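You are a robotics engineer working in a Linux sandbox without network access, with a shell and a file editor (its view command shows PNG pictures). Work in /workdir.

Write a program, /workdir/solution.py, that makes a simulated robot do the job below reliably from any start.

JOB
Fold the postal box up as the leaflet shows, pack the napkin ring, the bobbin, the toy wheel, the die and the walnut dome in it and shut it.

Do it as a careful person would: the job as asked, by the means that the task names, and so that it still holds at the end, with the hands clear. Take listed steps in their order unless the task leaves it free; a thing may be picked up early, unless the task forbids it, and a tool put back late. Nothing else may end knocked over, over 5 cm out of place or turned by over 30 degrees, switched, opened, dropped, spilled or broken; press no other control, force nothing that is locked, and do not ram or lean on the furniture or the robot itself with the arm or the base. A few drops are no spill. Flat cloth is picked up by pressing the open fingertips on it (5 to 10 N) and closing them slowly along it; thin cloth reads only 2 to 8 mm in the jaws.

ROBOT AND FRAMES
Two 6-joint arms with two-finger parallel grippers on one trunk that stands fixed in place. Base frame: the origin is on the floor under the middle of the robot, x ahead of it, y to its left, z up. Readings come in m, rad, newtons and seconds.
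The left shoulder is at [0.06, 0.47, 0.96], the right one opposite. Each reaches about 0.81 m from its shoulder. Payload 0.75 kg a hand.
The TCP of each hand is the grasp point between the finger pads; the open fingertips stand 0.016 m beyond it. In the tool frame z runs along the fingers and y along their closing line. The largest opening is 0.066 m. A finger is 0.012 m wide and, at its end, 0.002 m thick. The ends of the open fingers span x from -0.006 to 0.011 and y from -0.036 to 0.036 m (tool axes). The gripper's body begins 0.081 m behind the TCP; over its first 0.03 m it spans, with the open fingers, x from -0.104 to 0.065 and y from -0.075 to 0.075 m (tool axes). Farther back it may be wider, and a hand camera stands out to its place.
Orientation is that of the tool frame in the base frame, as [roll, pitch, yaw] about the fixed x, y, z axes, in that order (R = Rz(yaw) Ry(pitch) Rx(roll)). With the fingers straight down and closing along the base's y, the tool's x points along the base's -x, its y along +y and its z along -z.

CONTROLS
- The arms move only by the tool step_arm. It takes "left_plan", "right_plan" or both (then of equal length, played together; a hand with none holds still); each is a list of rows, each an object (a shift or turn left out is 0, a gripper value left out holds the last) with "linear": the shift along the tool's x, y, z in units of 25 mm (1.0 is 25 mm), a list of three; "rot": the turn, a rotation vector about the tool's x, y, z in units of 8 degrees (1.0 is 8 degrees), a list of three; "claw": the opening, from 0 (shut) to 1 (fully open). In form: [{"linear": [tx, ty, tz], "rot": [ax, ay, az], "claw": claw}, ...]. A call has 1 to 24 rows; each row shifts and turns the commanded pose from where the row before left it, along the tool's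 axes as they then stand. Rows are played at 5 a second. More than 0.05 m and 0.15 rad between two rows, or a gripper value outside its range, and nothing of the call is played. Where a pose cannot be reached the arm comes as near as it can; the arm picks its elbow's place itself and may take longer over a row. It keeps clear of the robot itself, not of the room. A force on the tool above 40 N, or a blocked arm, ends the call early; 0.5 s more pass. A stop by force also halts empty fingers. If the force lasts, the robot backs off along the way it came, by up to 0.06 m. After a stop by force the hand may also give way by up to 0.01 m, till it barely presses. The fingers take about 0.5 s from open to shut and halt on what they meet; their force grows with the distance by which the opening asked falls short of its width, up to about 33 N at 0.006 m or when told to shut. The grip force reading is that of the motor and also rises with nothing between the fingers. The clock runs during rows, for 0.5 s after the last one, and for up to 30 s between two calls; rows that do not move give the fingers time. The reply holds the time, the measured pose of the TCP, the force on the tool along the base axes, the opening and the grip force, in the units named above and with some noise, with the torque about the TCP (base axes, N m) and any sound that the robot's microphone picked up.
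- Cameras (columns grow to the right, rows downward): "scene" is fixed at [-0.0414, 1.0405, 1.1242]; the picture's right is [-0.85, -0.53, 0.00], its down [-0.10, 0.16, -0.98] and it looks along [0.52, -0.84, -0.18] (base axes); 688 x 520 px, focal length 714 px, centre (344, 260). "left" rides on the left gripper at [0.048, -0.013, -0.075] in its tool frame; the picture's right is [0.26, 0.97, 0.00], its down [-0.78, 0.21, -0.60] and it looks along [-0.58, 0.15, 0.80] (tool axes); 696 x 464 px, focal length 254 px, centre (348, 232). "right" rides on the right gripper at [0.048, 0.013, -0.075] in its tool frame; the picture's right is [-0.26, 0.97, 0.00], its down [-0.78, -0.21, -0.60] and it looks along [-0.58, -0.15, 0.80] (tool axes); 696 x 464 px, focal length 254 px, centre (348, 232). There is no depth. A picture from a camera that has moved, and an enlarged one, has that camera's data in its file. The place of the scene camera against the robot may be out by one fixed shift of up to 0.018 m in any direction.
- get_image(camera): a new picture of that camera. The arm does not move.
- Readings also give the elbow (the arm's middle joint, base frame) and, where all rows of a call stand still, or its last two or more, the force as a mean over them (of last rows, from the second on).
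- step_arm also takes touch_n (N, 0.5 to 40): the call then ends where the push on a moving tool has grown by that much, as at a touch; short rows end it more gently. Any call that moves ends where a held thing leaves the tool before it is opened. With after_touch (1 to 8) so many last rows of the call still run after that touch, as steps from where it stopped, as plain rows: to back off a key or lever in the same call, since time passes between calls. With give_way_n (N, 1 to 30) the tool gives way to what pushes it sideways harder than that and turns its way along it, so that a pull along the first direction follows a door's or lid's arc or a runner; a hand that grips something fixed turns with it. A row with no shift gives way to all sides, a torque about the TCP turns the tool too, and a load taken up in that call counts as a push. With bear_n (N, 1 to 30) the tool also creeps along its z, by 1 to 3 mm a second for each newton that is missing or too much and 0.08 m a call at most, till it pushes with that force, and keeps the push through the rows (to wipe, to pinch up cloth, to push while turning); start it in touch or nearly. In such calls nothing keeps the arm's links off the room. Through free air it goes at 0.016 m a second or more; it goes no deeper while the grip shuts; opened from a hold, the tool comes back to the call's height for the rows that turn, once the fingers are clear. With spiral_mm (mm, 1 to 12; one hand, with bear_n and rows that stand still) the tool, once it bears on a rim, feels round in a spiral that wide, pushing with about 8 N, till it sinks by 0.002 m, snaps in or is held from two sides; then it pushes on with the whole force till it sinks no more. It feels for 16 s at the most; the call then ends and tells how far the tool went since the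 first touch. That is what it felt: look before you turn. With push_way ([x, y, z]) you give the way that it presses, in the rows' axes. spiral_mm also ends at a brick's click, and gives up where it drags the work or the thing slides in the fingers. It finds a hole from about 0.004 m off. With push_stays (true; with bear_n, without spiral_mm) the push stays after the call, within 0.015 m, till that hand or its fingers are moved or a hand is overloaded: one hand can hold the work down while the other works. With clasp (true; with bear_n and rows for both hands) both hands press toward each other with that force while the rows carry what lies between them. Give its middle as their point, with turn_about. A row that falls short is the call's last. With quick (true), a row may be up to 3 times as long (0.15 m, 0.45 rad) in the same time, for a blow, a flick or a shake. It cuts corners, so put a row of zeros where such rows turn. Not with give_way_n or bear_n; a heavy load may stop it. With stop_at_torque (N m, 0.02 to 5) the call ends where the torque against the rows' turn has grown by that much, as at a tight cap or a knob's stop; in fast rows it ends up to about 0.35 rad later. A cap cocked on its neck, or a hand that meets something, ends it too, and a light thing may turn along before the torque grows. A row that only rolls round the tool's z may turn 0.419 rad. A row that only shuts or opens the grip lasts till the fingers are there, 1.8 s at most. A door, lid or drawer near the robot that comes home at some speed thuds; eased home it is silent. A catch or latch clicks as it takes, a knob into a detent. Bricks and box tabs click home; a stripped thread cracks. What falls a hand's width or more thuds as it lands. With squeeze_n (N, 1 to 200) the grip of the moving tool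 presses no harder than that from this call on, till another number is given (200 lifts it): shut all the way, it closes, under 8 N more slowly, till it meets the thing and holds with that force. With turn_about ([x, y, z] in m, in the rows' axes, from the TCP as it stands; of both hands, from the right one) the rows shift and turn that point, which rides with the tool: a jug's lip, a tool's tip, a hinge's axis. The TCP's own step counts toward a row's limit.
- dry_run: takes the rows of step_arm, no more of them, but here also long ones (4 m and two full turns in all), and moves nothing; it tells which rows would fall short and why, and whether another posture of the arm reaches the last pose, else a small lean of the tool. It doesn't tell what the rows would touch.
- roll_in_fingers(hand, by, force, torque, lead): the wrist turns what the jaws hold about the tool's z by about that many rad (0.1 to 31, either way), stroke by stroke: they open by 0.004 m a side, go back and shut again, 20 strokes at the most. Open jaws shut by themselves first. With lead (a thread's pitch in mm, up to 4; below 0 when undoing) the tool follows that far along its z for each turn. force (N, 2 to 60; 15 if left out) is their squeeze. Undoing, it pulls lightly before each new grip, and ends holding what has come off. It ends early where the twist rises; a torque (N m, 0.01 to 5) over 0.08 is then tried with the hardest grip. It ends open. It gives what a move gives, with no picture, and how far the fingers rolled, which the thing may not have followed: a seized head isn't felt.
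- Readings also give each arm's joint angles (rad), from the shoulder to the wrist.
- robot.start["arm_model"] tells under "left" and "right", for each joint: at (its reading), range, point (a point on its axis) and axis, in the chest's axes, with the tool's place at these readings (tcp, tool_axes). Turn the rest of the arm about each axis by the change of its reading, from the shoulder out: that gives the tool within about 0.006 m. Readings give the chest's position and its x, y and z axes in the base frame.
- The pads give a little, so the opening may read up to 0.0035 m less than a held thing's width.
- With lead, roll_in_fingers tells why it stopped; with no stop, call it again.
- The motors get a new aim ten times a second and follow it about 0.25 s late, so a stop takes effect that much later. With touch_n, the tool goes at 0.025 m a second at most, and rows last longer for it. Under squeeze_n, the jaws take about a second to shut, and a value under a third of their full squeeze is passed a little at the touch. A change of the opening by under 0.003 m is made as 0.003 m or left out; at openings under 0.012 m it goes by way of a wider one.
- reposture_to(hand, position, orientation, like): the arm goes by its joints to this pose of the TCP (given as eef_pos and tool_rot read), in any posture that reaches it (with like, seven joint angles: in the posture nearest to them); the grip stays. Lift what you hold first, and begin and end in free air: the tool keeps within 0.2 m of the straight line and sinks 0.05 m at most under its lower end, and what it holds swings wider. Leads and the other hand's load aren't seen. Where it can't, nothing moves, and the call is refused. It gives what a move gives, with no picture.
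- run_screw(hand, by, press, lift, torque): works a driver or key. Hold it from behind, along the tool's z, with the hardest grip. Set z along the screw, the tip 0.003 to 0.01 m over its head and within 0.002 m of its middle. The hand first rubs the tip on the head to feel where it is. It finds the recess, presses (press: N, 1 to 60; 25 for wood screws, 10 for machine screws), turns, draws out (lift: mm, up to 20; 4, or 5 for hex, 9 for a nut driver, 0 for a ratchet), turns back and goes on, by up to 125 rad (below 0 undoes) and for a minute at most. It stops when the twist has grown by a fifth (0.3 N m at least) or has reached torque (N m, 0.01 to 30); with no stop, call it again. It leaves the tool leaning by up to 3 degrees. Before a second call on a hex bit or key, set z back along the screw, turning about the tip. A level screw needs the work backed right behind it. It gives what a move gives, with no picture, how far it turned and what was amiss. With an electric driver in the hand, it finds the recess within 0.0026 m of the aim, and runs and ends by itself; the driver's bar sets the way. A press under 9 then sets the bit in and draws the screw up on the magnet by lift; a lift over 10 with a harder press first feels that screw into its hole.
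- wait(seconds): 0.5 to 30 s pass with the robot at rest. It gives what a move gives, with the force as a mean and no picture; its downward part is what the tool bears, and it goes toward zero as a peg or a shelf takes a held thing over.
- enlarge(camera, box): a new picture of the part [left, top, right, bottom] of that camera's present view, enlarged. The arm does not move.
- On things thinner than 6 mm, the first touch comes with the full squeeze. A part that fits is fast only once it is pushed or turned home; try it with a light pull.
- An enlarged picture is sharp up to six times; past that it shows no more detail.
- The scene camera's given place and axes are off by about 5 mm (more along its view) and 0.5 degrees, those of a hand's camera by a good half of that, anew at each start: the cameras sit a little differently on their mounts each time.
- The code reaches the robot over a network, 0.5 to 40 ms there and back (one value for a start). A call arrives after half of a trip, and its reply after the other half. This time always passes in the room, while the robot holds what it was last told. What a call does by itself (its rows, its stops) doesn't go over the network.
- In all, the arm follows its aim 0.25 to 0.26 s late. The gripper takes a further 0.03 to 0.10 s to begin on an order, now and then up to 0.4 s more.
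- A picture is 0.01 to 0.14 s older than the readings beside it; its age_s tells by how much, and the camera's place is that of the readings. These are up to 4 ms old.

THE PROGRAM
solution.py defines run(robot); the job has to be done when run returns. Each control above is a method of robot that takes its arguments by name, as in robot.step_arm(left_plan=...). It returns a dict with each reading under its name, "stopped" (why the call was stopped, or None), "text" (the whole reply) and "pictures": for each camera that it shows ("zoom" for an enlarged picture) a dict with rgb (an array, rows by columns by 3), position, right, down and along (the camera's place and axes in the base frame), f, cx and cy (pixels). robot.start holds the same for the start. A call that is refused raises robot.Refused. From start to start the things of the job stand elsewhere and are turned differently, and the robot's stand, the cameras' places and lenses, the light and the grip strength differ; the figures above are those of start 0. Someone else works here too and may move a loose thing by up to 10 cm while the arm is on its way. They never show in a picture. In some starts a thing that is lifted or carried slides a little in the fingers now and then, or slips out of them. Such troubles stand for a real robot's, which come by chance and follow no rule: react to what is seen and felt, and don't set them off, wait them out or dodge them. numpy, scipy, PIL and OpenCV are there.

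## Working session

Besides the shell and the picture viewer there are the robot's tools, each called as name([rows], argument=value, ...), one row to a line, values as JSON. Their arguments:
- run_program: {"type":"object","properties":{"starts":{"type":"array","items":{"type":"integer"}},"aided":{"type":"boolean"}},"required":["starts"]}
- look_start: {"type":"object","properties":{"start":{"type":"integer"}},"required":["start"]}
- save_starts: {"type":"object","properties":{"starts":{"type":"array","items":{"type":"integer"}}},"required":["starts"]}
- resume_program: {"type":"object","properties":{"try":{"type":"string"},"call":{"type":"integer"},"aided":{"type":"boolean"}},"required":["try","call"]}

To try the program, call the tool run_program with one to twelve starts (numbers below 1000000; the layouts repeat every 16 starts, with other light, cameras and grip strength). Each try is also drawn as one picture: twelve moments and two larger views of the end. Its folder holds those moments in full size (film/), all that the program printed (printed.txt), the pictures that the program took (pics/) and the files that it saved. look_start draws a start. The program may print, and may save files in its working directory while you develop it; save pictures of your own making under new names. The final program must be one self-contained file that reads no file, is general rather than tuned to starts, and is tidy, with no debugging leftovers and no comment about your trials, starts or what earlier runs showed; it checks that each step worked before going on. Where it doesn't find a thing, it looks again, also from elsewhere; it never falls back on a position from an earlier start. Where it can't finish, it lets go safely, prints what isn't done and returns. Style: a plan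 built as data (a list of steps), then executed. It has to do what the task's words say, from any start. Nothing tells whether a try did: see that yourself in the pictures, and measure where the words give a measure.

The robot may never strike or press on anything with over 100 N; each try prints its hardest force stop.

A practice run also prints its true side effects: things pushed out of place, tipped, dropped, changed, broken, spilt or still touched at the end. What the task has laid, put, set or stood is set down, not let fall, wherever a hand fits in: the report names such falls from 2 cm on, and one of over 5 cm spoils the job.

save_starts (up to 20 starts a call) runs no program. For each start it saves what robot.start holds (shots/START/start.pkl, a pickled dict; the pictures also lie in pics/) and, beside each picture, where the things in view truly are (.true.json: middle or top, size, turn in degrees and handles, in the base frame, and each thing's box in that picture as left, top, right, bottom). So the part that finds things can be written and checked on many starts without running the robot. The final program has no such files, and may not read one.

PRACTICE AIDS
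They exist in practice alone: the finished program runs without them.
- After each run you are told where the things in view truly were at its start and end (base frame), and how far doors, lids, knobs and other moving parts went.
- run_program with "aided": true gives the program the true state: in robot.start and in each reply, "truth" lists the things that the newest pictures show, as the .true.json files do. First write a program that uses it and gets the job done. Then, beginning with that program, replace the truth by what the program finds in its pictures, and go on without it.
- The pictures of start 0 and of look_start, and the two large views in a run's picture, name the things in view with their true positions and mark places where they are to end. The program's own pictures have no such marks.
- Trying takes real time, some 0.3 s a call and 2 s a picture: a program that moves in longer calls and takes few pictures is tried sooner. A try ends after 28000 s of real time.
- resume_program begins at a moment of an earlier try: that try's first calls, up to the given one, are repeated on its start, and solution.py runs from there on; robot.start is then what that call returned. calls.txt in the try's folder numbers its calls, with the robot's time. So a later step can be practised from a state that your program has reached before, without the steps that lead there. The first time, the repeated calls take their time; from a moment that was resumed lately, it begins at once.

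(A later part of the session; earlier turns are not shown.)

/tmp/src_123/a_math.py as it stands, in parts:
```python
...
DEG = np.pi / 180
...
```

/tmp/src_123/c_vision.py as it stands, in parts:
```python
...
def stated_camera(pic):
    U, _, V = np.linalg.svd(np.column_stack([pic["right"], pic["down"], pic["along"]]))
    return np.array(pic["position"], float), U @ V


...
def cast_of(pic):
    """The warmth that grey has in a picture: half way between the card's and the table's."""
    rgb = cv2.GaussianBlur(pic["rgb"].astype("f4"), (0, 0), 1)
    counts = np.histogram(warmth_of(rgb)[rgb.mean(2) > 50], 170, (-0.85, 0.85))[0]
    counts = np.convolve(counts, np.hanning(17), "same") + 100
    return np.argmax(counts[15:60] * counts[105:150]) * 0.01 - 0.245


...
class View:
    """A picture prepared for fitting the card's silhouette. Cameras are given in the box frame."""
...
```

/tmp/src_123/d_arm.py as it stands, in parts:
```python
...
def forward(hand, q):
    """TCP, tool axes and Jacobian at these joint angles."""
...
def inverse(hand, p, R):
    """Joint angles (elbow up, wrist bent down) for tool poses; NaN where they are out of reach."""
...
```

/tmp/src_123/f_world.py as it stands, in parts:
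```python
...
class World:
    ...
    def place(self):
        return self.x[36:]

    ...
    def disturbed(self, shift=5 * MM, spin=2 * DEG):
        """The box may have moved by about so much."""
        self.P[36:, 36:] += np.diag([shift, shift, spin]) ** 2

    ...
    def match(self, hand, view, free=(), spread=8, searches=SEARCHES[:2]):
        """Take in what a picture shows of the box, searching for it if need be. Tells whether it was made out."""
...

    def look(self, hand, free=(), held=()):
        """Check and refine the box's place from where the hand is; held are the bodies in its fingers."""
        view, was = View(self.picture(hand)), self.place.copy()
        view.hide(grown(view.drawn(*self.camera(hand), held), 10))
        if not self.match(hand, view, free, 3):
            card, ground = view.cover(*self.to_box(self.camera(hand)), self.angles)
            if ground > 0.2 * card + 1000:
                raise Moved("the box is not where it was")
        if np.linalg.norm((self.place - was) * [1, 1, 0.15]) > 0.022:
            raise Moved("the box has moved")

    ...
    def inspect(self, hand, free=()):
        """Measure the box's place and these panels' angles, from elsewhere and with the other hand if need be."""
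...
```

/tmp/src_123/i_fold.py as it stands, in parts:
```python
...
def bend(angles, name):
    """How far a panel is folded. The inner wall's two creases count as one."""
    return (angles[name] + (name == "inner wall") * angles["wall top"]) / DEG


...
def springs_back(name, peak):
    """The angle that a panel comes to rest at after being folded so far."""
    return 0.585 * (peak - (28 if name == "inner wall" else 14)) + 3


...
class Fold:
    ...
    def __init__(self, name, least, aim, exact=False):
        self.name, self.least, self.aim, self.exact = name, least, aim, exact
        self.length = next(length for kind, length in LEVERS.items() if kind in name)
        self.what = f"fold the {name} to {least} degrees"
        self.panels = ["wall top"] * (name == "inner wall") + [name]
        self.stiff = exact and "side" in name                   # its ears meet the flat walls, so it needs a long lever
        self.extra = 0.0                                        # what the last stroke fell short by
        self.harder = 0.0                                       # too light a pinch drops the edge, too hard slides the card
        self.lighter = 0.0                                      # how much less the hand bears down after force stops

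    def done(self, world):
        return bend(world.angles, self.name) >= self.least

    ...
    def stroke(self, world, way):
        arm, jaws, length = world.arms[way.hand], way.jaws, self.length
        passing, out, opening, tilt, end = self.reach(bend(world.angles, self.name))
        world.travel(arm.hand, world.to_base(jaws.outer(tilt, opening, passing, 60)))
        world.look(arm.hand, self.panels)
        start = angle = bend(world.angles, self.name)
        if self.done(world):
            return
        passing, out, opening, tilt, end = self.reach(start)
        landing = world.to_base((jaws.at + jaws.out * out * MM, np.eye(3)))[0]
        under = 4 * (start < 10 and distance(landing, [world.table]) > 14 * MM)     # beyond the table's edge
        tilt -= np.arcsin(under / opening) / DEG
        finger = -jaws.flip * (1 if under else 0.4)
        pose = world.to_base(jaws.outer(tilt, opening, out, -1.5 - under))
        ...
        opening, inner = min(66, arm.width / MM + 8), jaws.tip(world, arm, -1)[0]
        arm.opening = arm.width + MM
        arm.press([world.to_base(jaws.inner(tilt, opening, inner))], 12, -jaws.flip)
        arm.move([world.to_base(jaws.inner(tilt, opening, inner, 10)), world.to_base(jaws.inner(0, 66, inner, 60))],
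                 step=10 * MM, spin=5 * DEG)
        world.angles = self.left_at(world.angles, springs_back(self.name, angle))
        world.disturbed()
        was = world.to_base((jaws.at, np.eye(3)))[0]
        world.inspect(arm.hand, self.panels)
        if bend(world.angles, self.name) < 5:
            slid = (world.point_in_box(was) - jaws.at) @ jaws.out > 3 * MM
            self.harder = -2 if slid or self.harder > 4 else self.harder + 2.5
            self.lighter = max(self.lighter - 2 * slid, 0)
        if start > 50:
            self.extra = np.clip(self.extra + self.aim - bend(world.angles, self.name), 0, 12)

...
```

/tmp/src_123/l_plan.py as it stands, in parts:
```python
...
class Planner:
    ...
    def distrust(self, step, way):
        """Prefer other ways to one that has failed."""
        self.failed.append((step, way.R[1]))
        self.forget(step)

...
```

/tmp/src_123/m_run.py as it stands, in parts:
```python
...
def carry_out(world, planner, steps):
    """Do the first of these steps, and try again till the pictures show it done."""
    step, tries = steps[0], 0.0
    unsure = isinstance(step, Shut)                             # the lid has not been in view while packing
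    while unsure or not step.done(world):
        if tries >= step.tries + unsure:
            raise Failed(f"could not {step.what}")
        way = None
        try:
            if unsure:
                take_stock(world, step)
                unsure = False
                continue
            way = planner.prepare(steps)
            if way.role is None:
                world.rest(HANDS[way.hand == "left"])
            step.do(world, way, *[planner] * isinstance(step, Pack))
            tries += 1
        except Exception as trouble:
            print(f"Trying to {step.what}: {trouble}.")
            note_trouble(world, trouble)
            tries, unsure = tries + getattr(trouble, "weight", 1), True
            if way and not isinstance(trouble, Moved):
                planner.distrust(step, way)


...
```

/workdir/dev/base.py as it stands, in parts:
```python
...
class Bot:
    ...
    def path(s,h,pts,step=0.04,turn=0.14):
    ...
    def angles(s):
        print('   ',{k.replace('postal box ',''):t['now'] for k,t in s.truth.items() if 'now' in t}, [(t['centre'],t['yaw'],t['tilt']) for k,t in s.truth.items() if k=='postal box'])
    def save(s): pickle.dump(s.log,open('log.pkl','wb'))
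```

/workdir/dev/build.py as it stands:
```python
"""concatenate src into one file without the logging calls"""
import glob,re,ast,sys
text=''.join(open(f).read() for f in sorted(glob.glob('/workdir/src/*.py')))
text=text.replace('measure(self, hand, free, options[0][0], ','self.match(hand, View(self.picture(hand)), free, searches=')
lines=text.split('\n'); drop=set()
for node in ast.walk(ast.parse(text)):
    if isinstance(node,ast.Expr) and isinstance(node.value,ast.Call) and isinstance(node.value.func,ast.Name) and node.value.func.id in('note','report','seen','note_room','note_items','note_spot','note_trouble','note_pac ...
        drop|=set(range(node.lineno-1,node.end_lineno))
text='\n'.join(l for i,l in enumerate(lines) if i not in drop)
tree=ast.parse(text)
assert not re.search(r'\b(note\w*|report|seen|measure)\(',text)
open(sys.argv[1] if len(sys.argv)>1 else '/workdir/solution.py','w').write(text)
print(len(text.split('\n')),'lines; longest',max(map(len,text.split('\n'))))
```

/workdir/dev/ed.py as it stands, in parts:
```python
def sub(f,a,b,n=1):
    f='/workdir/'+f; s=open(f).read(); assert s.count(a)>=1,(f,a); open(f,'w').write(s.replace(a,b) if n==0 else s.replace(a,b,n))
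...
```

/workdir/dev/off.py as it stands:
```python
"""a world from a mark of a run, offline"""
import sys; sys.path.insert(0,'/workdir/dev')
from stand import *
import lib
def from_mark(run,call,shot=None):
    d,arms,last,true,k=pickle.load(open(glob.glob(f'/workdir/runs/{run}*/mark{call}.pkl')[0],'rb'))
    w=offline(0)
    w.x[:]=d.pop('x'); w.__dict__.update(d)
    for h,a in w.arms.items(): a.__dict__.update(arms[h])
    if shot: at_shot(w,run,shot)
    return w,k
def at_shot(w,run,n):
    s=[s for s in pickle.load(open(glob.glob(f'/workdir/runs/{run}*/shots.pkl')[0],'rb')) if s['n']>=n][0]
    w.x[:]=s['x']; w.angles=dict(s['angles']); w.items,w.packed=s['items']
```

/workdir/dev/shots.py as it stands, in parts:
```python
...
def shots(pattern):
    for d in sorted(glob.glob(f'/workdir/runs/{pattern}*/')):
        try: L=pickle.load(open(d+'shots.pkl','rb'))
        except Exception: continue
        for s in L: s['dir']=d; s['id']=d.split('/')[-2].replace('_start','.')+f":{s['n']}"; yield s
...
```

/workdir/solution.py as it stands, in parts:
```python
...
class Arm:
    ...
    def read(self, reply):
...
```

```bash
cd /workdir; sed -n 1,110p src/d_arm.py
```

```text
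# ---------------------------------------------------------------- the arms

JOINTS = [0, 1, 3, 4, 5, 6]     # the six real joints among the seven readings
STIFFNESS = np.array([140, 265, 250, 55, 170, 24])              # N m / rad
DRAG = np.array([2, 20, 6, 2.5, 3.5, 2.5]) * 1e-3               # lag of a joint that moves on, rad
PRESSED_DRAG = np.array([2, 10, 5, 3, 5, 3]) * 1e-3             # the same while a press takes the arm's weight
PRESSED_BIAS = np.array([0, 16, -6, 0, 0, 0]) * 1e-3
SLACK = np.array([1.2, 5, 6, 3.5, 4, 4]) * 1e-3                 # how much the lag differs from place to place
OPEN = 0.066                    # largest opening
TIP = np.array([2.75, 0, 16]) * MM                              # between the fingertips, tool frame


def shoulder(hand):
    return np.array([0.06, 0.47 if hand == "left" else -0.47, 0.96])


def forward(hand, q):
    """TCP, tool axes and Jacobian at these joint angles."""
    s = -1 if hand == "left" else 1
    p, R, points, spin = shoulder(hand), np.eye(3), [], []
    links = ((0, 0, 0), (0.06, 0, 0.3), (0, 0, 0.3), (0, 0, 0), (0, 0, 0), (0, 0, 0.2))
    for angle, axis, link in zip(q, (s * UP, Y_, Y_, s * UP, Y_, s * UP), links):
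        points.append(p)
        spin.append(R @ axis)
        R = R @ turn(axis * angle)
        p = p + R @ link
    return p, R, np.vstack([np.cross(spin, p - np.array(points)).T, np.array(spin).T])


def inverse(hand, p, R):
    """Joint angles (elbow up, wrist bent down) for tool poses; NaN where they are out of reach."""
    s = -1 if hand == "left" else 1
    w = p - 0.2 * R[..., 2] - shoulder(hand)
    r = np.hypot(w[..., 0], w[..., 1])
    far, upper, bend = np.hypot(r, w[..., 2]), np.hypot(0.06, 0.3), np.arctan2(0.06, 0.3)
    with np.errstate(invalid="ignore"):
        lift = np.arctan2(r, w[..., 2]) - np.arccos((upper ** 2 + far ** 2 - 0.09) / (2 * upper * far)) - bend
        elbow = np.pi - np.arccos((upper ** 2 + 0.09 - far ** 2) / (0.6 * upper)) + bend
    waist = np.arctan2(w[..., 1], w[..., 0])
    cw, sw, ce, se = np.cos(waist), np.sin(waist), np.cos(lift + elbow), np.sin(lift + elbow)
    forearm = np.stack([np.stack(row, -1) for row in (
        (cw * ce, sw * ce, -se), (-sw, cw, 0 * cw), (cw * se, sw * se, ce))], -2)
    M = forearm @ R
    return np.stack([s * waist, lift, elbow, s * np.arctan2(M[..., 1, 2], M[..., 0, 2]),
                     np.arccos(np.clip(M[..., 2, 2], -1, 1)), s * np.arctan2(M[..., 2, 1], -M[..., 2, 0])], -1)


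def sag(q):
    """The lag that the arm's own weight causes."""
    return np.array([0, -8 - 22 * np.sin(q[1] + 0.2), -5, 0, 0, 0]) * 1e-3


def force_of(J, lag):
    """The force that a lag of the three big joints stands for."""
    return np.linalg.solve(J[:3, :3].T, (STIFFNESS * lag)[:3])


class Arm:
    """One arm: its readings, its calibration, and moves that allow for its joints' friction."""

    def __init__(self, robot, hand, errors):
        self.robot, self.hand = robot, hand
        self.errors = errors    # joint offsets, tool shift, base shift, and what is left over near here
        self.clicked = False
        self.read(robot.start)
        self.doubt = np.diag(np.r_[np.zeros(6), SLACK ** 2])    # covariance of the command's shift and turn, and the bias
        self.guess_command(sag(self.q) / 2)
        self.goal = self.q.copy()
        self.opening = OPEN
        self.sense = np.zeros(6)                                # the way that each joint last moved
        self.bias = np.zeros(6)                                 # lag that is left in free air near here
        self.trim = np.zeros(6)                                 # lag that is left under a press
        self.boost = 0.0                                        # force that a press has fallen short by
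        self.lead = np.zeros(6)                                 # how far the last aim lay beyond the goal
        self.travel = 0.0
        self.eased = 0                                          # how often a pinning press was too hard and was eased
        self.mount = nominal_mount(hand)
        self.load = None                                        # the name and the width of what it carries, and its way
        self.other = None                                       # the other arm
        self.view = None                                        # a view with the open fingers in it

    def read(self, reply):
        h = self.hand
        R = Rotation.from_euler("xyz", reply[h + "_tool_rot"]).as_matrix()
        self.q = inverse(h, np.array(reply[h + "_eef_pos"]), R)
        joints = np.array(reply[h + "_joint angles"])[JOINTS]
        if not np.abs(self.q - joints).max() < 0.02:
            self.q = joints
        self.force = np.array(reply.get(h + "_mean force", reply[h + "_force"]))
        self.torque = np.array(reply[h + "_wrist_torque"])
        self.width = reply[h + "_grip_width"]
        self.squeeze = reply[h + "_finger_force"]
        self.clicked |= bool(re.search("heard:.*click", reply["text"]))

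    def guess_command(self, lead):
        """Rows count from the robot's commanded pose, which is not told. It lies about so far beyond the joints."""
        self.command = forward(self.hand, self.q + lead)[:2]
        self.doubt[:6] = self.doubt[:, :6] = 0
        self.doubt[:6, :6] = np.diag([4 * MM] * 3 + [0.015] * 3) ** 2

    def forget(self, share):
        """The bias holds less well, the farther the arm goes."""
        keep = np.r_[np.ones(6), np.full(6, np.exp(-share))]
        self.bias = self.bias * keep[6:]
        self.doubt = self.doubt * np.outer(keep, keep) + np.diag(np.r_[SLACK, SLACK] ** 2 * (1 - keep ** 2))

    def pose(self, q=None):
        """Best estimate of the true TCP and tool axes."""
```

```bash
cd /workdir; python - <<'E'
from PIL import Image, ImageDraw
fs=['123_start110/pics/703_right.png','123_start110/pics/746_right.png','123_start110/pics/748_right.png','124_start110/p0633.png','124_start110/p0657.png','123_start110/pics/683_right.png']
ims=[Image.open('runs/'+f).convert('RGB') for f in fs]
W,H=ims[0].size
m=Image.new('RGB',(W*3,H*2))
for i,im in enumerate(ims):
    ImageDraw.Draw(im).text((5,5),fs[i],fill='red'); m.paste(im,((i%3)*W,(i//3)*H))
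m.save('/tmp/m110.png')
E
```

```text
(no output)
```

View /tmp/m110.png

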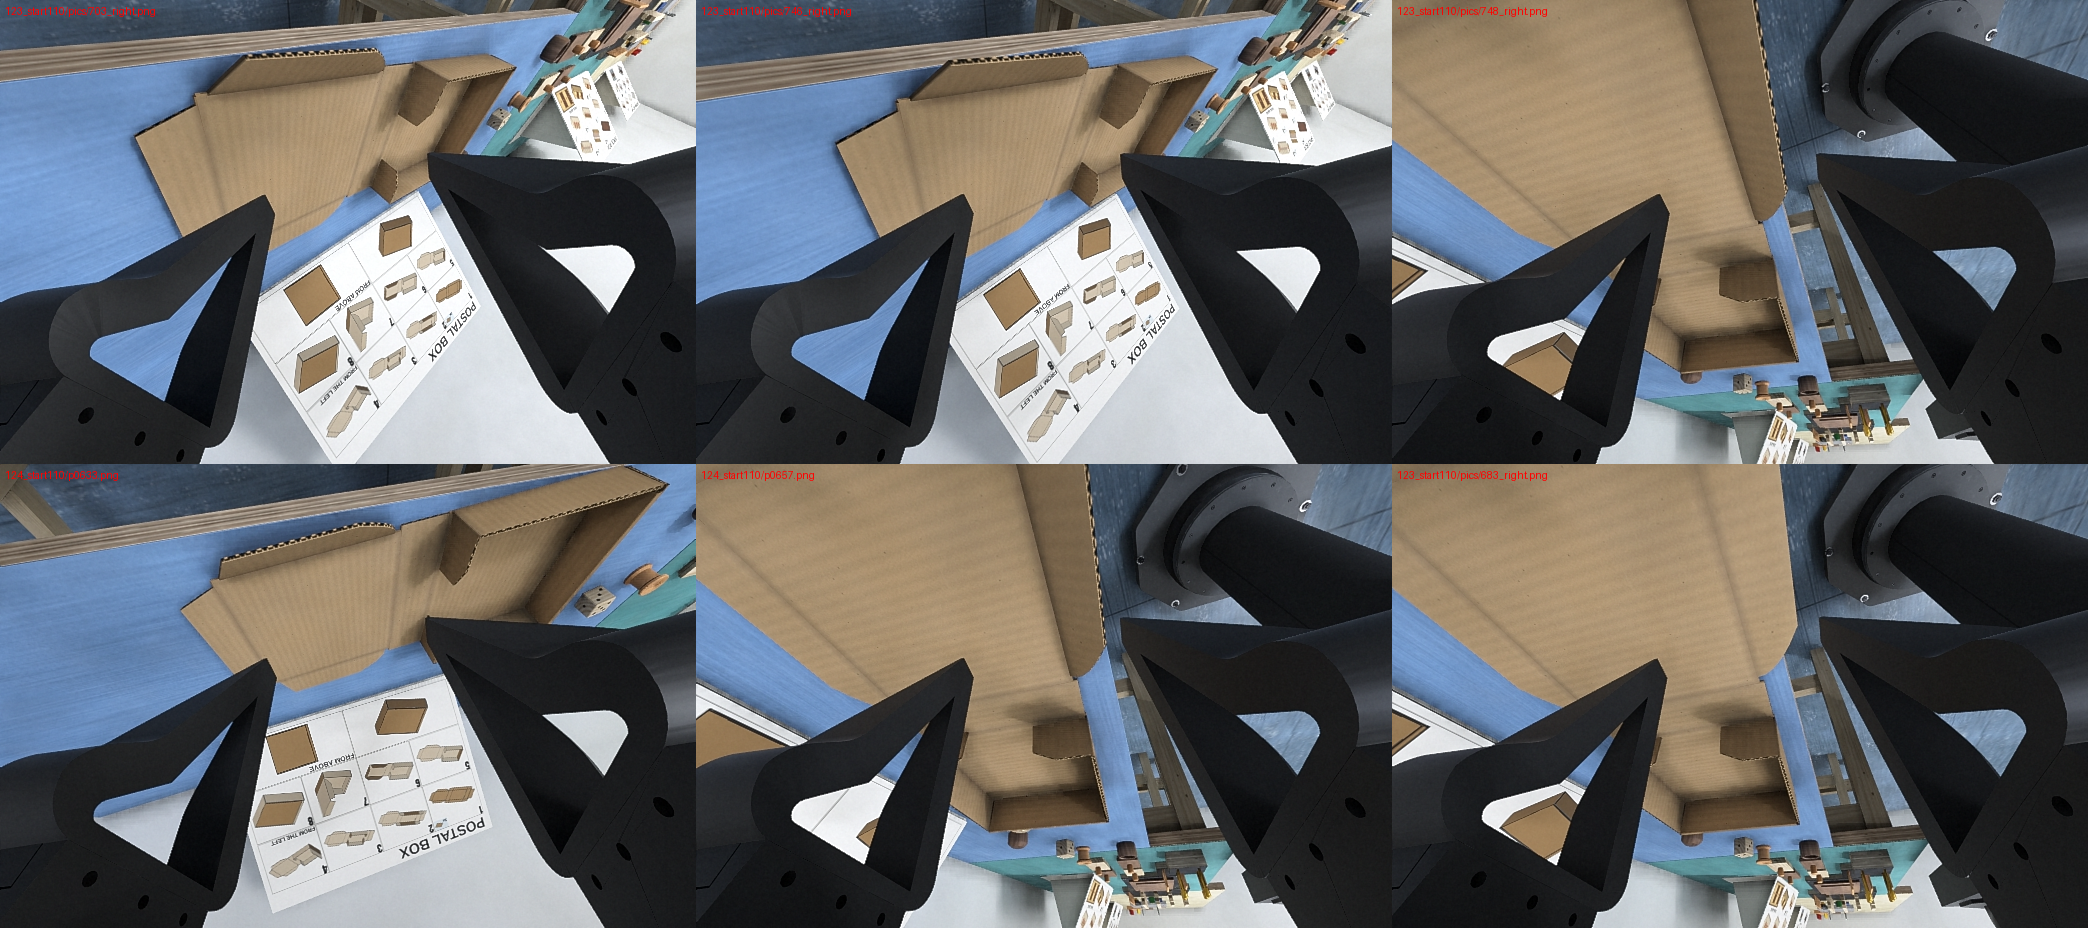

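```bash
cd /workdir; cat > /tmp/f.py <<'E'
import sys; sys.path.insert(0,'/workdir/dev')
from off import *
w,k=from_mark('124_start110',604)
S=[s for s in pickle.load(open('/workdir/runs/124_start110/shots.pkl','rb')) if s['hand']=='right'][-1]
c,R=stated_camera(S['pic']); p0,R0,_=forward('right',S['q']); mo=(R0.T@(c-p0),R0.T@R)
a=w.arms['right']; x0,P0=w.x.copy(),w.P.copy()
lib.seen=seen=lambda *a:None
N='right lid wing'
def load(n):
    f=glob.glob(f'/workdir/runs/123_start110/pics/{n}_right.png')
    pic={k:(np.array(v) if isinstance(v,list) else v) for k,v in json.load(open(f[0][:-3]+'json')).items()}
    pic['rgb']=cv2.imread(f[0])[...,::-1].copy(); pic['cast']=cast_of(pic)
    c,R=stated_camera(pic); Rt=R@mo[1].T; a.q=inverse('right',c-Rt@mo[0],Rt); a.travel=.5
    return View(pic)
for wide in (3,8):
  w.x[:]=x0; w.P=P0.copy(); w.place[:]=[0.505,-0.072,87*DEG]; w.disturbed(.015,.06); w.angles[N]=0
  for n,sp in ((679,8),(683,3),(703,8),(706,8),(709,wide),(726,8),(729,wide),(746,8),(748,wide),(764,8),(766,wide),(782,8),(785,wide)):
    if n==703: w.angles={**w.angles,N:58*DEG}
    if sp==8 and n not in (709,729,748,766,785): w.disturbed()
    ok=w.match('right',load(n),[N],sp); print(n,sp,ok,round(w.angles[N]/DEG),w.place.round(3))
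E
timeout 280 python /tmp/f.py; sed -n 654,671p runs/123_start110/calls.txt | tr '\n' ';'; grep -n "def doubt" -A32 src/c_vision.py; grep -n "def scan" -A25 src/c_vision.py
```

```text
679 8 True 5 [ 0.509 -0.067  1.512]
683 3 True 4 [ 0.509 -0.067  1.509]
703 8 True 11 [ 0.512 -0.066  1.518]
706 8 True 3 [ 0.51  -0.066  1.523]
709 3 True 4 [ 0.511 -0.066  1.52 ]
726 8 True 4 [ 0.511 -0.066  1.521]
729 3 True 4 [ 0.51  -0.066  1.52 ]
746 8 True 16 [ 0.509 -0.066  1.518]
748 3 True 16 [ 0.508 -0.066  1.518]
764 8 True 20 [ 0.508 -0.067  1.516]
766 3 True 20 [ 0.507 -0.067  1.516]
782 8 True 23 [ 0.506 -0.067  1.516]
785 3 True 23 [ 0.506 -0.067  1.516]
679 8 True 5 [ 0.51  -0.066  1.511]
683 3 True 4 [ 0.509 -0.067  1.509]
703 8 True 11 [ 0.512 -0.066  1.519]
706 8 True 3 [ 0.511 -0.066  1.522]
709 8 True 36 [ 0.511 -0.066  1.521]
726 8 True 6 [ 0.511 -0.066  1.521]
729 8 True 36 [ 0.511 -0.066  1.521]
746 8 True 19 [ 0.509 -0.066  1.517]
748 8 True 37 [ 0.508 -0.066  1.518]
764 8 True 22 [ 0.508 -0.067  1.515]
766 8 True 38 [ 0.507 -0.067  1.516]
782 8 True 23 [ 0.507 -0.067  1.515]
785 8 True 38 [ 0.506 -0.067  1.516]
654 1291.2 s get_image;655 1293.8 s step_arm;656 1294.8 s step_arm;657 1296.1 s step_arm;658 1296.8 s step_arm;659 1298.0 s step_arm;660 1298.7 s step_arm;661 1299.4 s step_arm;662 1300.8 s step_arm;663 1301.7 s step_arm;664 1302.7 s step_arm;665 1303.6 s step_arm;666 1304.9 s step_arm;667 1306.1 s step_arm;668 1308.2 s step_arm;669 1312.9 s step_arm;670 1313.8 s step_arm;671 1313.9 s get_image;176:    def doubt(self, c, R, angles, free, screens):
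177-        """How uncertain a picture from there would leave the free angles and the box's place, in degrees and mm."""
178-        pts, _, J = self.slopes(c, R, angles, free, *self.outline(c, R, angles, 5, 3, 0.5))
179-        sights = c + (pts - c)[:, None] * np.linspace(0.3, 0.95, 8)[:, None]
180-        J = J[distance(sights, screens).min(1) > 0.004] * 0.3 * np.r_[[MM] * 3, [DEG] * (3 + len(free))]
181-        cov = np.linalg.inv(J.T @ J + np.diag(np.r_[8, 8, 2, 0.4, 0.4, 3, [10] * len(free)] ** -2.0))
182-        lever = np.c_[np.eye(3), skew(c) * DEG / MM]
183-        return np.sqrt(np.trace(cov[6:, 6:])) + 0.5 * np.sqrt(np.trace(lever @ cov[:6, :6] @ lever.T))
184-
185-    def cover(self, c, R, angles):
186-        """How many pixels of the silhouette look like card, and how many like ground."""
187-        under = self.small[self.mask(c, R, angles, 0.5) > 0]
188-        return 4 * under[under > 0].sum(), -4 * under[under < 0].sum()
189-
190-    def scan(self, c, R, angles, names):
191-        """The angles of these panels at which the card covers most of what looks like card."""
192-        moving = sorted({k for name in names for k in CARRIED[name]})
193-        still = self.mask(c, R, angles, 0.5, [k for k in range(len(NAMES)) if k not in moving])
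194-        gain, believed = self.small * (1 - still), np.array([angles[name] for name in names])
195-
196-        def score(values):
197-            mask = self.mask(c, R, {**angles, **dict(zip(names, values))}, 0.5, moving)
198-            return cv2.mean(gain, mask)[0] * cv2.countNonZero(mask) - 0.8 * np.abs(values - believed).sum() / DEG
199-
200-        def span(name, step):
201-            return np.arange(-28 if "ear" in name else 0, 99 if name.endswith(("t wall", "k wall", "lid")) else 127, step) * DEG
202-
203-        best = max([believed, *np.array(list(product(*(span(name, 5 * len(names) - 1) for name in names))))], key=score)
204-        for k, name in enumerate(names * (len(names) > 1)):
205-            best = max([best, *(np.r_[best[:k], a, best[k + 1:]] for a in span(name, 4))], key=score)
206-        return {**angles, **dict(zip(names, best))}
207-
208-    def steps(self, px, n, reach):
190:    def scan(self, c, R, angles, names):
191-        """The angles of these panels at which the card covers most of what looks like card."""
192-        moving = sorted({k for name in names for k in CARRIED[name]})
193-        still = self.mask(c, R, angles, 0.5, [k for k in range(len(NAMES)) if k not in moving])
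194-        gain, believed = self.small * (1 - still), np.array([angles[name] for name in names])
195-
196-        def score(values):
197-            mask = self.mask(c, R, {**angles, **dict(zip(names, values))}, 0.5, moving)
198-            return cv2.mean(gain, mask)[0] * cv2.countNonZero(mask) - 0.8 * np.abs(values - believed).sum() / DEG
199-
200-        def span(name, step):
201-            return np.arange(-28 if "ear" in name else 0, 99 if name.endswith(("t wall", "k wall", "lid")) else 127, step) * DEG
202-
203-        best = max([believed, *np.array(list(product(*(span(name, 5 * len(names) - 1) for name in names))))], key=score)
204-        for k, name in enumerate(names * (len(names) > 1)):
205-            best = max([best, *(np.r_[best[:k], a, best[k + 1:]] for a in span(name, 4))], key=score)
206-        return {**angles, **dict(zip(names, best))}
207-
208-    def steps(self, px, n, reach):
209-        """Where, along each normal, the card ends, and how clearly."""
210-        offsets = np.arange(-reach - 2, reach + 2.1, 0.5)
211-        values = profiles(self.warmth, px, n, offsets)
212-        offsets, row = offsets[3:-3], np.arange(len(px))
213-        drop = (values[:, :-6] - values[:, 6:]) * (values[:, :-6] > 0.1) * (profiles(self.hidden, px, n, offsets) < 0.5)
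214-        j = (np.minimum(drop, 0.3) * np.exp(-0.5 * (offsets / reach) ** 2)).argmax(1)
215-        for _ in range(8):
```

```bash
cd /workdir; python - <<'E'
import sys; sys.path.insert(0,'dev')
from ed import *
sub('src/f_world.py','''    def look(self, hand, free=(), held=()):''','''    def look(self, hand, free=(), held=(), spread=3):''')
sub('src/f_world.py','''self.match(hand, view, free, 3):''','''self.match(hand, view, free, spread):''')
sub('src/i_fold.py','''        self.lighter = 0.0                                      # how much less the hand bears down after force stops
''','''        self.lighter = 0.0                                      # how much less the hand bears down after force stops
        self.doubted = False                                    # a panel seen far lower than it was folded may be misread
''')
sub('src/i_fold.py','''        world.look(arm.hand, self.panels)
        start = angle''','''        world.look(arm.hand, self.panels, spread=8 if self.doubted else 3)
        start = angle''')
sub('src/i_fold.py','''        world.inspect(arm.hand, self.panels)
        if bend(world.angles, self.name) < 5:''','''        world.inspect(arm.hand, self.panels)
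        self.doubted = bend(world.angles, self.name) < min(60, max(start + 3, springs_back(self.name, angle) - 20))
        if bend(world.angles, self.name) < 5:''')
sub('src/m_run.py','''            tries += 1
''','''            tries += 1
            if tries >= 3 and not step.done(world):
                planner.distrust(step, way)
''')
E
grep -n "^class \|tries = " src/*.py | grep -B1 "tries" ; grep -n "Fold\b\|Fold(" src/j_two.py; grep -n "\.look(" src/*.py
cat > /tmp/g.py <<'E'
# would the wide search disturb the looks before strokes that were right as they stood?
import sys; sys.path.insert(0,'/workdir/dev')
from off import *
import lib
lib.seen=lambda *a:None
for run in sys.argv[1:]:
    marks=sorted(int(f.split('mark')[-1][:-4]) for f in glob.glob(f'/workdir/runs/{run}/mark*.pkl'))
    w,k=from_mark(run,marks[0]); out=[]
    for s in pickle.load(open(f'/workdir/runs/{run}/shots.pkl','rb')):
        if s['tag']!='look' or not s.get('free') or s['step'] not in (0,1,2,3,4,5,10,12,15,16,17,18,19,20): continue
        N=s['free'][-1]
        if bend(s['angles'],N)>60: continue
        res=[]
        for sp in (3,8):
            w.x[:]=s['x']; w.P=s['P'].copy(); w.angles=dict(s['angles']); a=w.arms[s['hand']]; a.q=s['q']; a.travel=s['travel']; a.mount=s['mount']
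            pic={**s['pic'],'rgb':cv2.imread(f"/workdir/runs/{run}/p{s['n']:04d}.png")[...,::-1].copy()}
            w.match(s['hand'],View(pic),s['free'],sp); res.append(round(bend(w.angles,N)))
        t=s['truth'].get('postal box '+N,{}).get('now')
        out.append(f"{N[-6:]} {bend(s['angles'],N):.0f}>{res[0]}/{res[1]}({t and round(t)})")
    print(run,' | '.join(out))
E
for r in 121_start78 121_start94 121_start92 116_start62; do timeout 100 python /tmp/g.py $r & done; wait
```

```text
src/i_fold.py:98:class Fold:
src/i_fold.py:101:    tries = 8
src/j_two.py:61:class Ear:
src/j_two.py:64:    tries = 5
--
src/j_two.py:373:class Lift:
src/j_two.py:376:    tries = 5
src/j_two.py:436:class Raise:
src/j_two.py:439:    tries = 5
--
src/j_two.py:635:class Home:
src/j_two.py:638:    tries = 5
src/k_items.py:153:class Pack:
src/k_items.py:156:    tries = 8
src/l_plan.py:92:class Planner:
src/m_run.py:53:    step, tries = steps[0], 0.0
src/i_fold.py:167:        world.look(arm.hand, self.panels, spread=8 if self.doubted else 3)
src/j_two.py:35:    world.look(arm.hand)
src/j_two.py:114:        world.look(arm.hand, self.panels)
src/j_two.py:230:        world.look(arm.hand, self.panels)
src/j_two.py:299:        world.look(arm.hand, self.panels)
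src/j_two.py:416:        world.look(arm.hand, ["lid flap"])
src/j_two.py:573:        world.look(tucker.hand, ["lid", "lid flap"])
src/k_items.py:143:            world.look(hand, held=[body + UP * up for body in item_bodies(name, arm.tip())])
src/l_plan.py:303:        world.look(arm.hand)
121_start92 t side 0>1/1(0) | t side 31>32/32(29) | t side -0>-1/-1(0) | t side 29>31/33(31) | r wall 0>0/-1(0) | r wall 54>53/52(49) | d wing -0>0/0(0) | d wing 34>33/33(33) | d wing 0>0/-1(1) | d wing 34>35/37(35) | d flap 0>2/3(0) | d flap 42>41/41(39)
121_start94 t side -0>0/0(0) | t side 31>31/32(32) | t side -0>0/0(0) | t side 19>19/19(19) | t side 37>38/38(36) | r wall 0>0/0(0) | r wall 52>50/50(34) | d wing 1>1/2(0) | d wing 21>22/22(22) | d wing 0>1/1(1) | d wing 36>35/35(36) | d flap 0>1/2(0) | d flap 45>45/44(42)
121_start78 t side 0>0/1(0) | t side 33>32/32(32) | t side -0>0/0(0) | t side 28>28/29(28) | r wall 0>0/0(0) | r wall 49>47/47(46) | d wing 0>0/0(1) | d wing 40>40/41(41) | d wing 0>0/-1(1) | d wing 31>31/31(31) | d flap 0>1/3(1) | d flap 43>43/43(42)
116_start62 t side -0>0/0(0) | t side 31>31/32(32) | t side -0>0/0(0) | t side 14>13/12(14) | t side 33>32/32(31) | r wall 1>1/1(0) | r wall 50>51/52(48) | d wing 1>1/2(0.0) | d wing 38>36/35(39) | d wing -0>0/1(1) | d wing 14>14/13(14) | d flap 0>1/2(1) | d flap 45>45/44(42)
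```

```bash
cd /workdir; python dev/build.py; diff solution.py /tmp/sol_123.py; cp solution.py /tmp/sol_125.py; rm -rf /tmp/src_125; cp -r src /tmp/src_125; python -c "import ast;ast.parse(open('solution.py').read())"
```

```text
3140 lines; longest 139
1160c1160
<     def look(self, hand, free=(), held=(), spread=3):
---
>     def look(self, hand, free=(), held=()):
1164c1164
<         if not self.match(hand, view, free, spread):
---
>         if not self.match(hand, view, free, 3):
1672d1671
<         self.doubted = False                                    # a panel seen far lower than it was folded may be misread
1727c1726
<         world.look(arm.hand, self.panels, spread=8 if self.doubted else 3)
---
>         world.look(arm.hand, self.panels)
1764d1762
<         self.doubted = bend(world.angles, self.name) < min(60, max(start + 3, springs_back(self.name, angle) - 20))
3114,3115d3111
<             if tries >= 3 and not step.done(world):
<                 planner.distrust(step, way)
```

run_program(starts=[110,118,119,120,121,122,123,124,125,126,127,128])

```text
start 110: the program ran to its end; ended at 1987 s after 1016 calls; force stops 0; side effects: none; picture: runs/125_start110/film.png
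truly, at the start (base frame, m): postal box middle [0.531, -0.196, 0.741], turned -175.0 degrees; napkin ring middle [0.456, 0.033, 0.754], turned -90.0 degrees; postal box inside top [0.531, -0.197, 0.743], turned -175.0 degrees; bobbin middle [0.549, 0.169, 0.756], turned -86.0 degrees; toy wheel middle [0.604, 0.059, 0.75], turned -82.0 degrees; die middle [0.572, 0.23, 0.755], turned -72.0 degrees; walnut dome middle [0.642, 0.137, 0.754], turned -84.0 degrees; brass corner pin middle [0.347, 0.433, 0.788], turned -90.0 degrees; brass corner pin middle [0.299, 0.433, 0.788], turned -90.0 degrees; brass corner pin middle [0.347, 0.481, 0.788], turned -90.0 degrees; drilled pin block middle [0.323, 0.457, 0.758], turned -90.0 degrees; brass corner pin middle [0.299, 0.481, 0.788], turned -90.0 degrees; walnut bay lid middle [0.46, 0.468, 0.756], turned -90.0 degrees; postal box right front ear middle [0.418, -0.095, 0.741], turned to -0.0 degrees (shut 90.0, open 0.0); postal box inner wall middle [0.517, -0.039, 0.741], turned to 0.0 degrees (shut 90.0, open 0.0); pine bay lid middle [0.546, 0.468, 0.756], turned -90.0 degrees
truly, at the end (base frame, m): postal box middle [0.476, -0.071, 0.741], turned 170.0 degrees; postal box inside top [0.476, -0.073, 0.743], turned 170.0 degrees; brass corner pin middle [0.299, 0.481, 0.788], turned -90.0 degrees; brass corner pin middle [0.299, 0.433, 0.788], turned -90.0 degrees; brass corner pin middle [0.347, 0.481, 0.788], turned -90.0 degrees; brass corner pin middle [0.347, 0.433, 0.788], turned -90.0 degrees; drilled pin block middle [0.323, 0.457, 0.758], turned -90.0 degrees; cross divider middle [0.28, 0.602, 0.771], turned -90.0 degrees; cross divider middle [0.328, 0.602, 0.771], turned -90.0 degrees; cross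 divider middle [0.376, 0.602, 0.771], turned -90.0 degrees; small slotted board middle [0.328, 0.603, 0.749], turned -90.0 degrees; walnut bay lid middle [0.46, 0.468, 0.756], turned -90.0 degrees; pine bay lid middle [0.46, 0.608, 0.756], turned -90.0 degrees; pine bay lid middle [0.546, 0.468, 0.756], turned -90.0 degrees
truly, parts that move: postal box right front ear turns from 90 (shut) to 0 (open) degrees: -0 at the start, -32.9 to 170.2 on the way, 89.5 at the end; postal box inner wall turns from 90 (shut) to 0 (open) degrees: 0 at the start, -0.2 to 154.4 on the way, 94.7 at the end; postal box right back ear turns from 90 (shut) to 0 (open) degrees: 0 at the start, -33.3 to 170.2 on the way, 89.4 at the end; postal box right side turns from 90 (shut) to 0 (open) degrees: 0 at the start, 0 to 150.2 on the way, 89.6 at the end; postal box front wall turns from 90 (shut) to 0 (open) degrees: -0 at the start, -1.7 to 90.8 on the way, 89.3 at the end; postal box back wall turns from 90 (shut) to 0 (open) degrees: -0 at the start, -0.6 to 90.6 on the way, 87.2 at the end; postal box left side turns from 90 (shut) to 0 (open) degrees: 0 at the start, 0 to 154.2 on the way, 88.8 at the end; postal box left back ear turns from 90 (shut) to 0 (open) degrees: 0 at the start, -47.5 to 169.8 on the way, 89.6 at the end
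The box is folded, packed and shut.

start 118: the program ran to its end; ended at 1748 s after 938 calls; force stops 2, the hardest at 40 N; side effects: none; picture: runs/125_start118/film.png
truly, at the start (base frame, m): postal box middle [0.271, -0.194, 0.741], turned 127.0 degrees; napkin ring middle [0.447, -0.059, 0.754], turned -137.0 degrees; postal box inside top [0.27, -0.195, 0.743], turned 127.0 degrees; bobbin middle [0.453, 0.067, 0.756], turned -118.0 degrees; toy wheel middle [0.491, -0.11, 0.75], turned -134.0 degrees; die middle [0.597, -0.049, 0.755], turned -134.0 degrees; walnut dome middle [0.56, -0.086, 0.754], turned -141.0 degrees; leaflet middle [0.42, -0.425, 0.873], turned -135.0 degrees; postal box left front ear middle [0.421, -0.211, 0.741], turned to -0.0 degrees (shut 90.0, open 0.0); postal box right front ear middle [0.298, -0.045, 0.741], turned to -0.0 degrees (shut 90.0, open 0.0); postal box left side middle [0.332, -0.277, 0.741], turned to 0.0 degrees (shut 90.0, open 0.0); postal box inner wall middle [0.398, -0.1, 0.741], turned to 0.0 degrees (shut 90.0, open 0.0); postal box wall top middle [0.378, -0.114, 0.741], turned to -0.0 degrees (shut 90.0, open 0.0); postal box front wall middle [0.358, -0.129, 0.741], turned to -0.0 degrees (shut 90.0, open 0.0); postal box left back ear middle [0.246, -0.34, 0.741], turned to 0.0 degrees (shut 90.0, open 0.0); postal box right side middle [0.21, -0.111, 0.741], turned to 0.0 degrees (shut 90.0, open 0.0)
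truly, at the end (base frame, m): postal box middle [0.429, 0.013, 0.741], turned 146.0 degrees; postal box inside top [0.428, 0.011, 0.743], turned 146.0 degrees; leaflet middle [0.42, -0.425, 0.873], turned -135.0 degrees; drilled pin block middle [0.552, 0.378, 0.758], turned -135.0 degrees
truly, parts that move: postal box left front ear turns from 90 (shut) to 0 (open) degrees: -0 at the start, -33.2 to 172 on the way, 89.5 at the end; postal box right front ear turns from 90 (shut) to 0 (open) degrees: -0 at the start, -28.2 to 172 on the way, 89.5 at the end; postal box left side turns from 90 (shut) to 0 (open) degrees: 0 at the start, 0 to 149.9 on the way, 89.6 at the end; postal box inner wall turns from 90 (shut) to 0 (open) degrees: 0 at the start, -1.4 to 153.9 on the way, 98.5 at the end; postal box wall top turns from 90 (shut) to 0 (open) degrees: -0 at the start, -0.4 to 82.5 on the way, 80.4 at the end; postal box front wall turns from 90 (shut) to 0 (open) degrees: -0 at the start, -0.8 to 90.8 on the way, 89.4 at the end; postal box left back ear turns from 90 (shut) to 0 (open) degrees: 0 at the start, -33.7 to 172 on the way, 90.5 at the end; postal box right side turns from 90 (shut) to 0 (open) degrees: 0 at the start, 0 to 148.9 on the way, 89.6 at the end
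Trying to fold the left lid wing to 50 degrees: a move of the right arm was stopped in row 1 (right hand): the force on the tool passed its limit at 40 N (the readings are from after the stop); the commanded pose is now the measured one.
Trying to fold the lid flap to 25 degrees: a move of the right arm was stopped in row 1 (right hand): the force on the tool passed its limit at 40 N (the readings are from after the stop); the commanded pose is now the measured one.
Trying to pack the napkin ring: the napkin ring slipped out.
The box is folded, packed and shut.

start 119: the program ran to its end; ended at 1850 s after 979 calls; force stops 1, the hardest at 40 N; side effects: none; picture: runs/125_start119/film.png
truly, at the start (base frame, m): postal box middle [0.28, -0.165, 0.741], turned 139.0 degrees; napkin ring middle [0.421, 0.006, 0.754], turned -135.0 degrees; postal box inside top [0.279, -0.166, 0.743], turned 139.0 degrees; bobbin middle [0.448, 0.064, 0.756], turned -142.0 degrees; toy wheel middle [0.487, -0.059, 0.75], turned -165.0 degrees; die middle [0.577, 0.027, 0.755], turned -85.0 degrees; walnut dome middle [0.567, -0.173, 0.754], turned -126.0 degrees; leaflet middle [0.421, -0.421, 0.873], turned -134.0 degrees; postal box left side middle [0.358, -0.232, 0.741], turned to 0.0 degrees (shut 90.0, open 0.0); postal box right front ear middle [0.274, -0.014, 0.741], turned to -0.0 degrees (shut 90.0, open 0.0); postal box left front ear middle [0.43, -0.149, 0.741], turned to -0.0 degrees (shut 90.0, open 0.0); postal box left back ear middle [0.288, -0.314, 0.741], turned to 0.0 degrees (shut 90.0, open 0.0); postal box front wall middle [0.35, -0.083, 0.741], turned to -0.0 degrees (shut 90.0, open 0.0); postal box inner wall middle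 [0.383, -0.046, 0.741], turned to 0.0 degrees (shut 90.0, open 0.0); postal box wall top middle [0.367, -0.064, 0.741], turned to 0.0 degrees (shut 90.0, open 0.0); postal box back wall middle [0.209, -0.247, 0.741], turned to -0.0 degrees (shut 90.0, open 0.0)
truly, at the end (base frame, m): postal box inside top [0.445, -0.008, 0.743], turned 144.0 degrees; leaflet middle [0.421, -0.421, 0.873], turned -134.0 degrees
truly, parts that move: postal box left side turns from 90 (shut) to 0 (open) degrees: 0 at the start, 0 to 150.8 on the way, 88.6 at the end; postal box right front ear turns from 90 (shut) to 0 (open) degrees: -0 at the start, -23.8 to 172 on the way, 89.5 at the end; postal box left front ear turns from 90 (shut) to 0 (open) degrees: -0 at the start, -37.2 to 172 on the way, 89.5 at the end; postal box left back ear turns from 90 (shut) to 0 (open) degrees: 0 at the start, -37.7 to 172 on the way, 90 at the end; postal box front wall turns from 90 (shut) to 0 (open) degrees: -0 at the start, -4.3 to 91 on the way, 89.4 at the end; postal box inner wall turns from 90 (shut) to 0 (open) degrees: 0 at the start, 0 to 154.5 on the way, 99.8 at the end; postal box wall top turns from 90 (shut) to 0 (open) degrees: 0 at the start, -0.4 to 81.3 on the way, 79.1 at the end; postal box back wall turns from 90 (shut) to 0 (open) degrees: -0 at the start, -1.9 to 90.6 on the way, 87.2 at the end
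Trying to fold the right side to 24 degrees: the napkin ring was not where it had been seen.
Trying to fold the right lid wing to 50 degrees: a move of the right arm was stopped in row 1 (right hand): the force on the tool passed its limit at 40 N (the readings are from after the stop); the commanded pose is now the measured one.
The box is folded, packed and shut.

start 120: the program ran to its end; ended at 2040 s after 1064 calls; force stops 2, the hardest at 43 N; side effects: none; picture: runs/125_start120/film.png
truly, at the start (base frame, m): postal box middle [0.265, -0.175, 0.741], turned 138.0 degrees; napkin ring middle [0.471, -0.032, 0.754], turned -155.0 degrees; postal box inside top [0.264, -0.176, 0.743], turned 138.0 degrees; bobbin middle [0.555, 0.063, 0.756], turned -162.0 degrees; toy wheel middle [0.509, -0.136, 0.75], turned -169.0 degrees; die middle [0.579, -0.002, 0.755], turned -113.0 degrees; walnut dome middle [0.568, -0.097, 0.754], turned -155.0 degrees; leaflet middle [0.44, -0.408, 0.873], turned -136.0 degrees; postal box right front ear middle [0.261, -0.024, 0.741], turned to -0.0 degrees (shut 90.0, open 0.0); postal box left side middle [0.342, -0.244, 0.741], turned to 0.0 degrees (shut 90.0, open 0.0); postal box inner wall middle [0.369, -0.057, 0.741], turned to 0.0 degrees (shut 90.0, open 0.0); postal box wall top middle [0.353, -0.076, 0.741], turned to 0.0 degrees (shut 90.0, open 0.0); postal box left back ear middle [0.27, -0.324, 0.741], turned to 0.0 degrees (shut 90.0, open 0.0); postal box front wall middle [0.337, -0.094, 0.741], turned to -0.0 degrees (shut 90.0, open 0.0); postal box left front ear middle [0.415, -0.161, 0.741], turned to -0.0 degrees (shut 90.0, open 0.0); postal box right side middle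 [0.188, -0.107, 0.741], turned to 0.0 degrees (shut 90.0, open 0.0)
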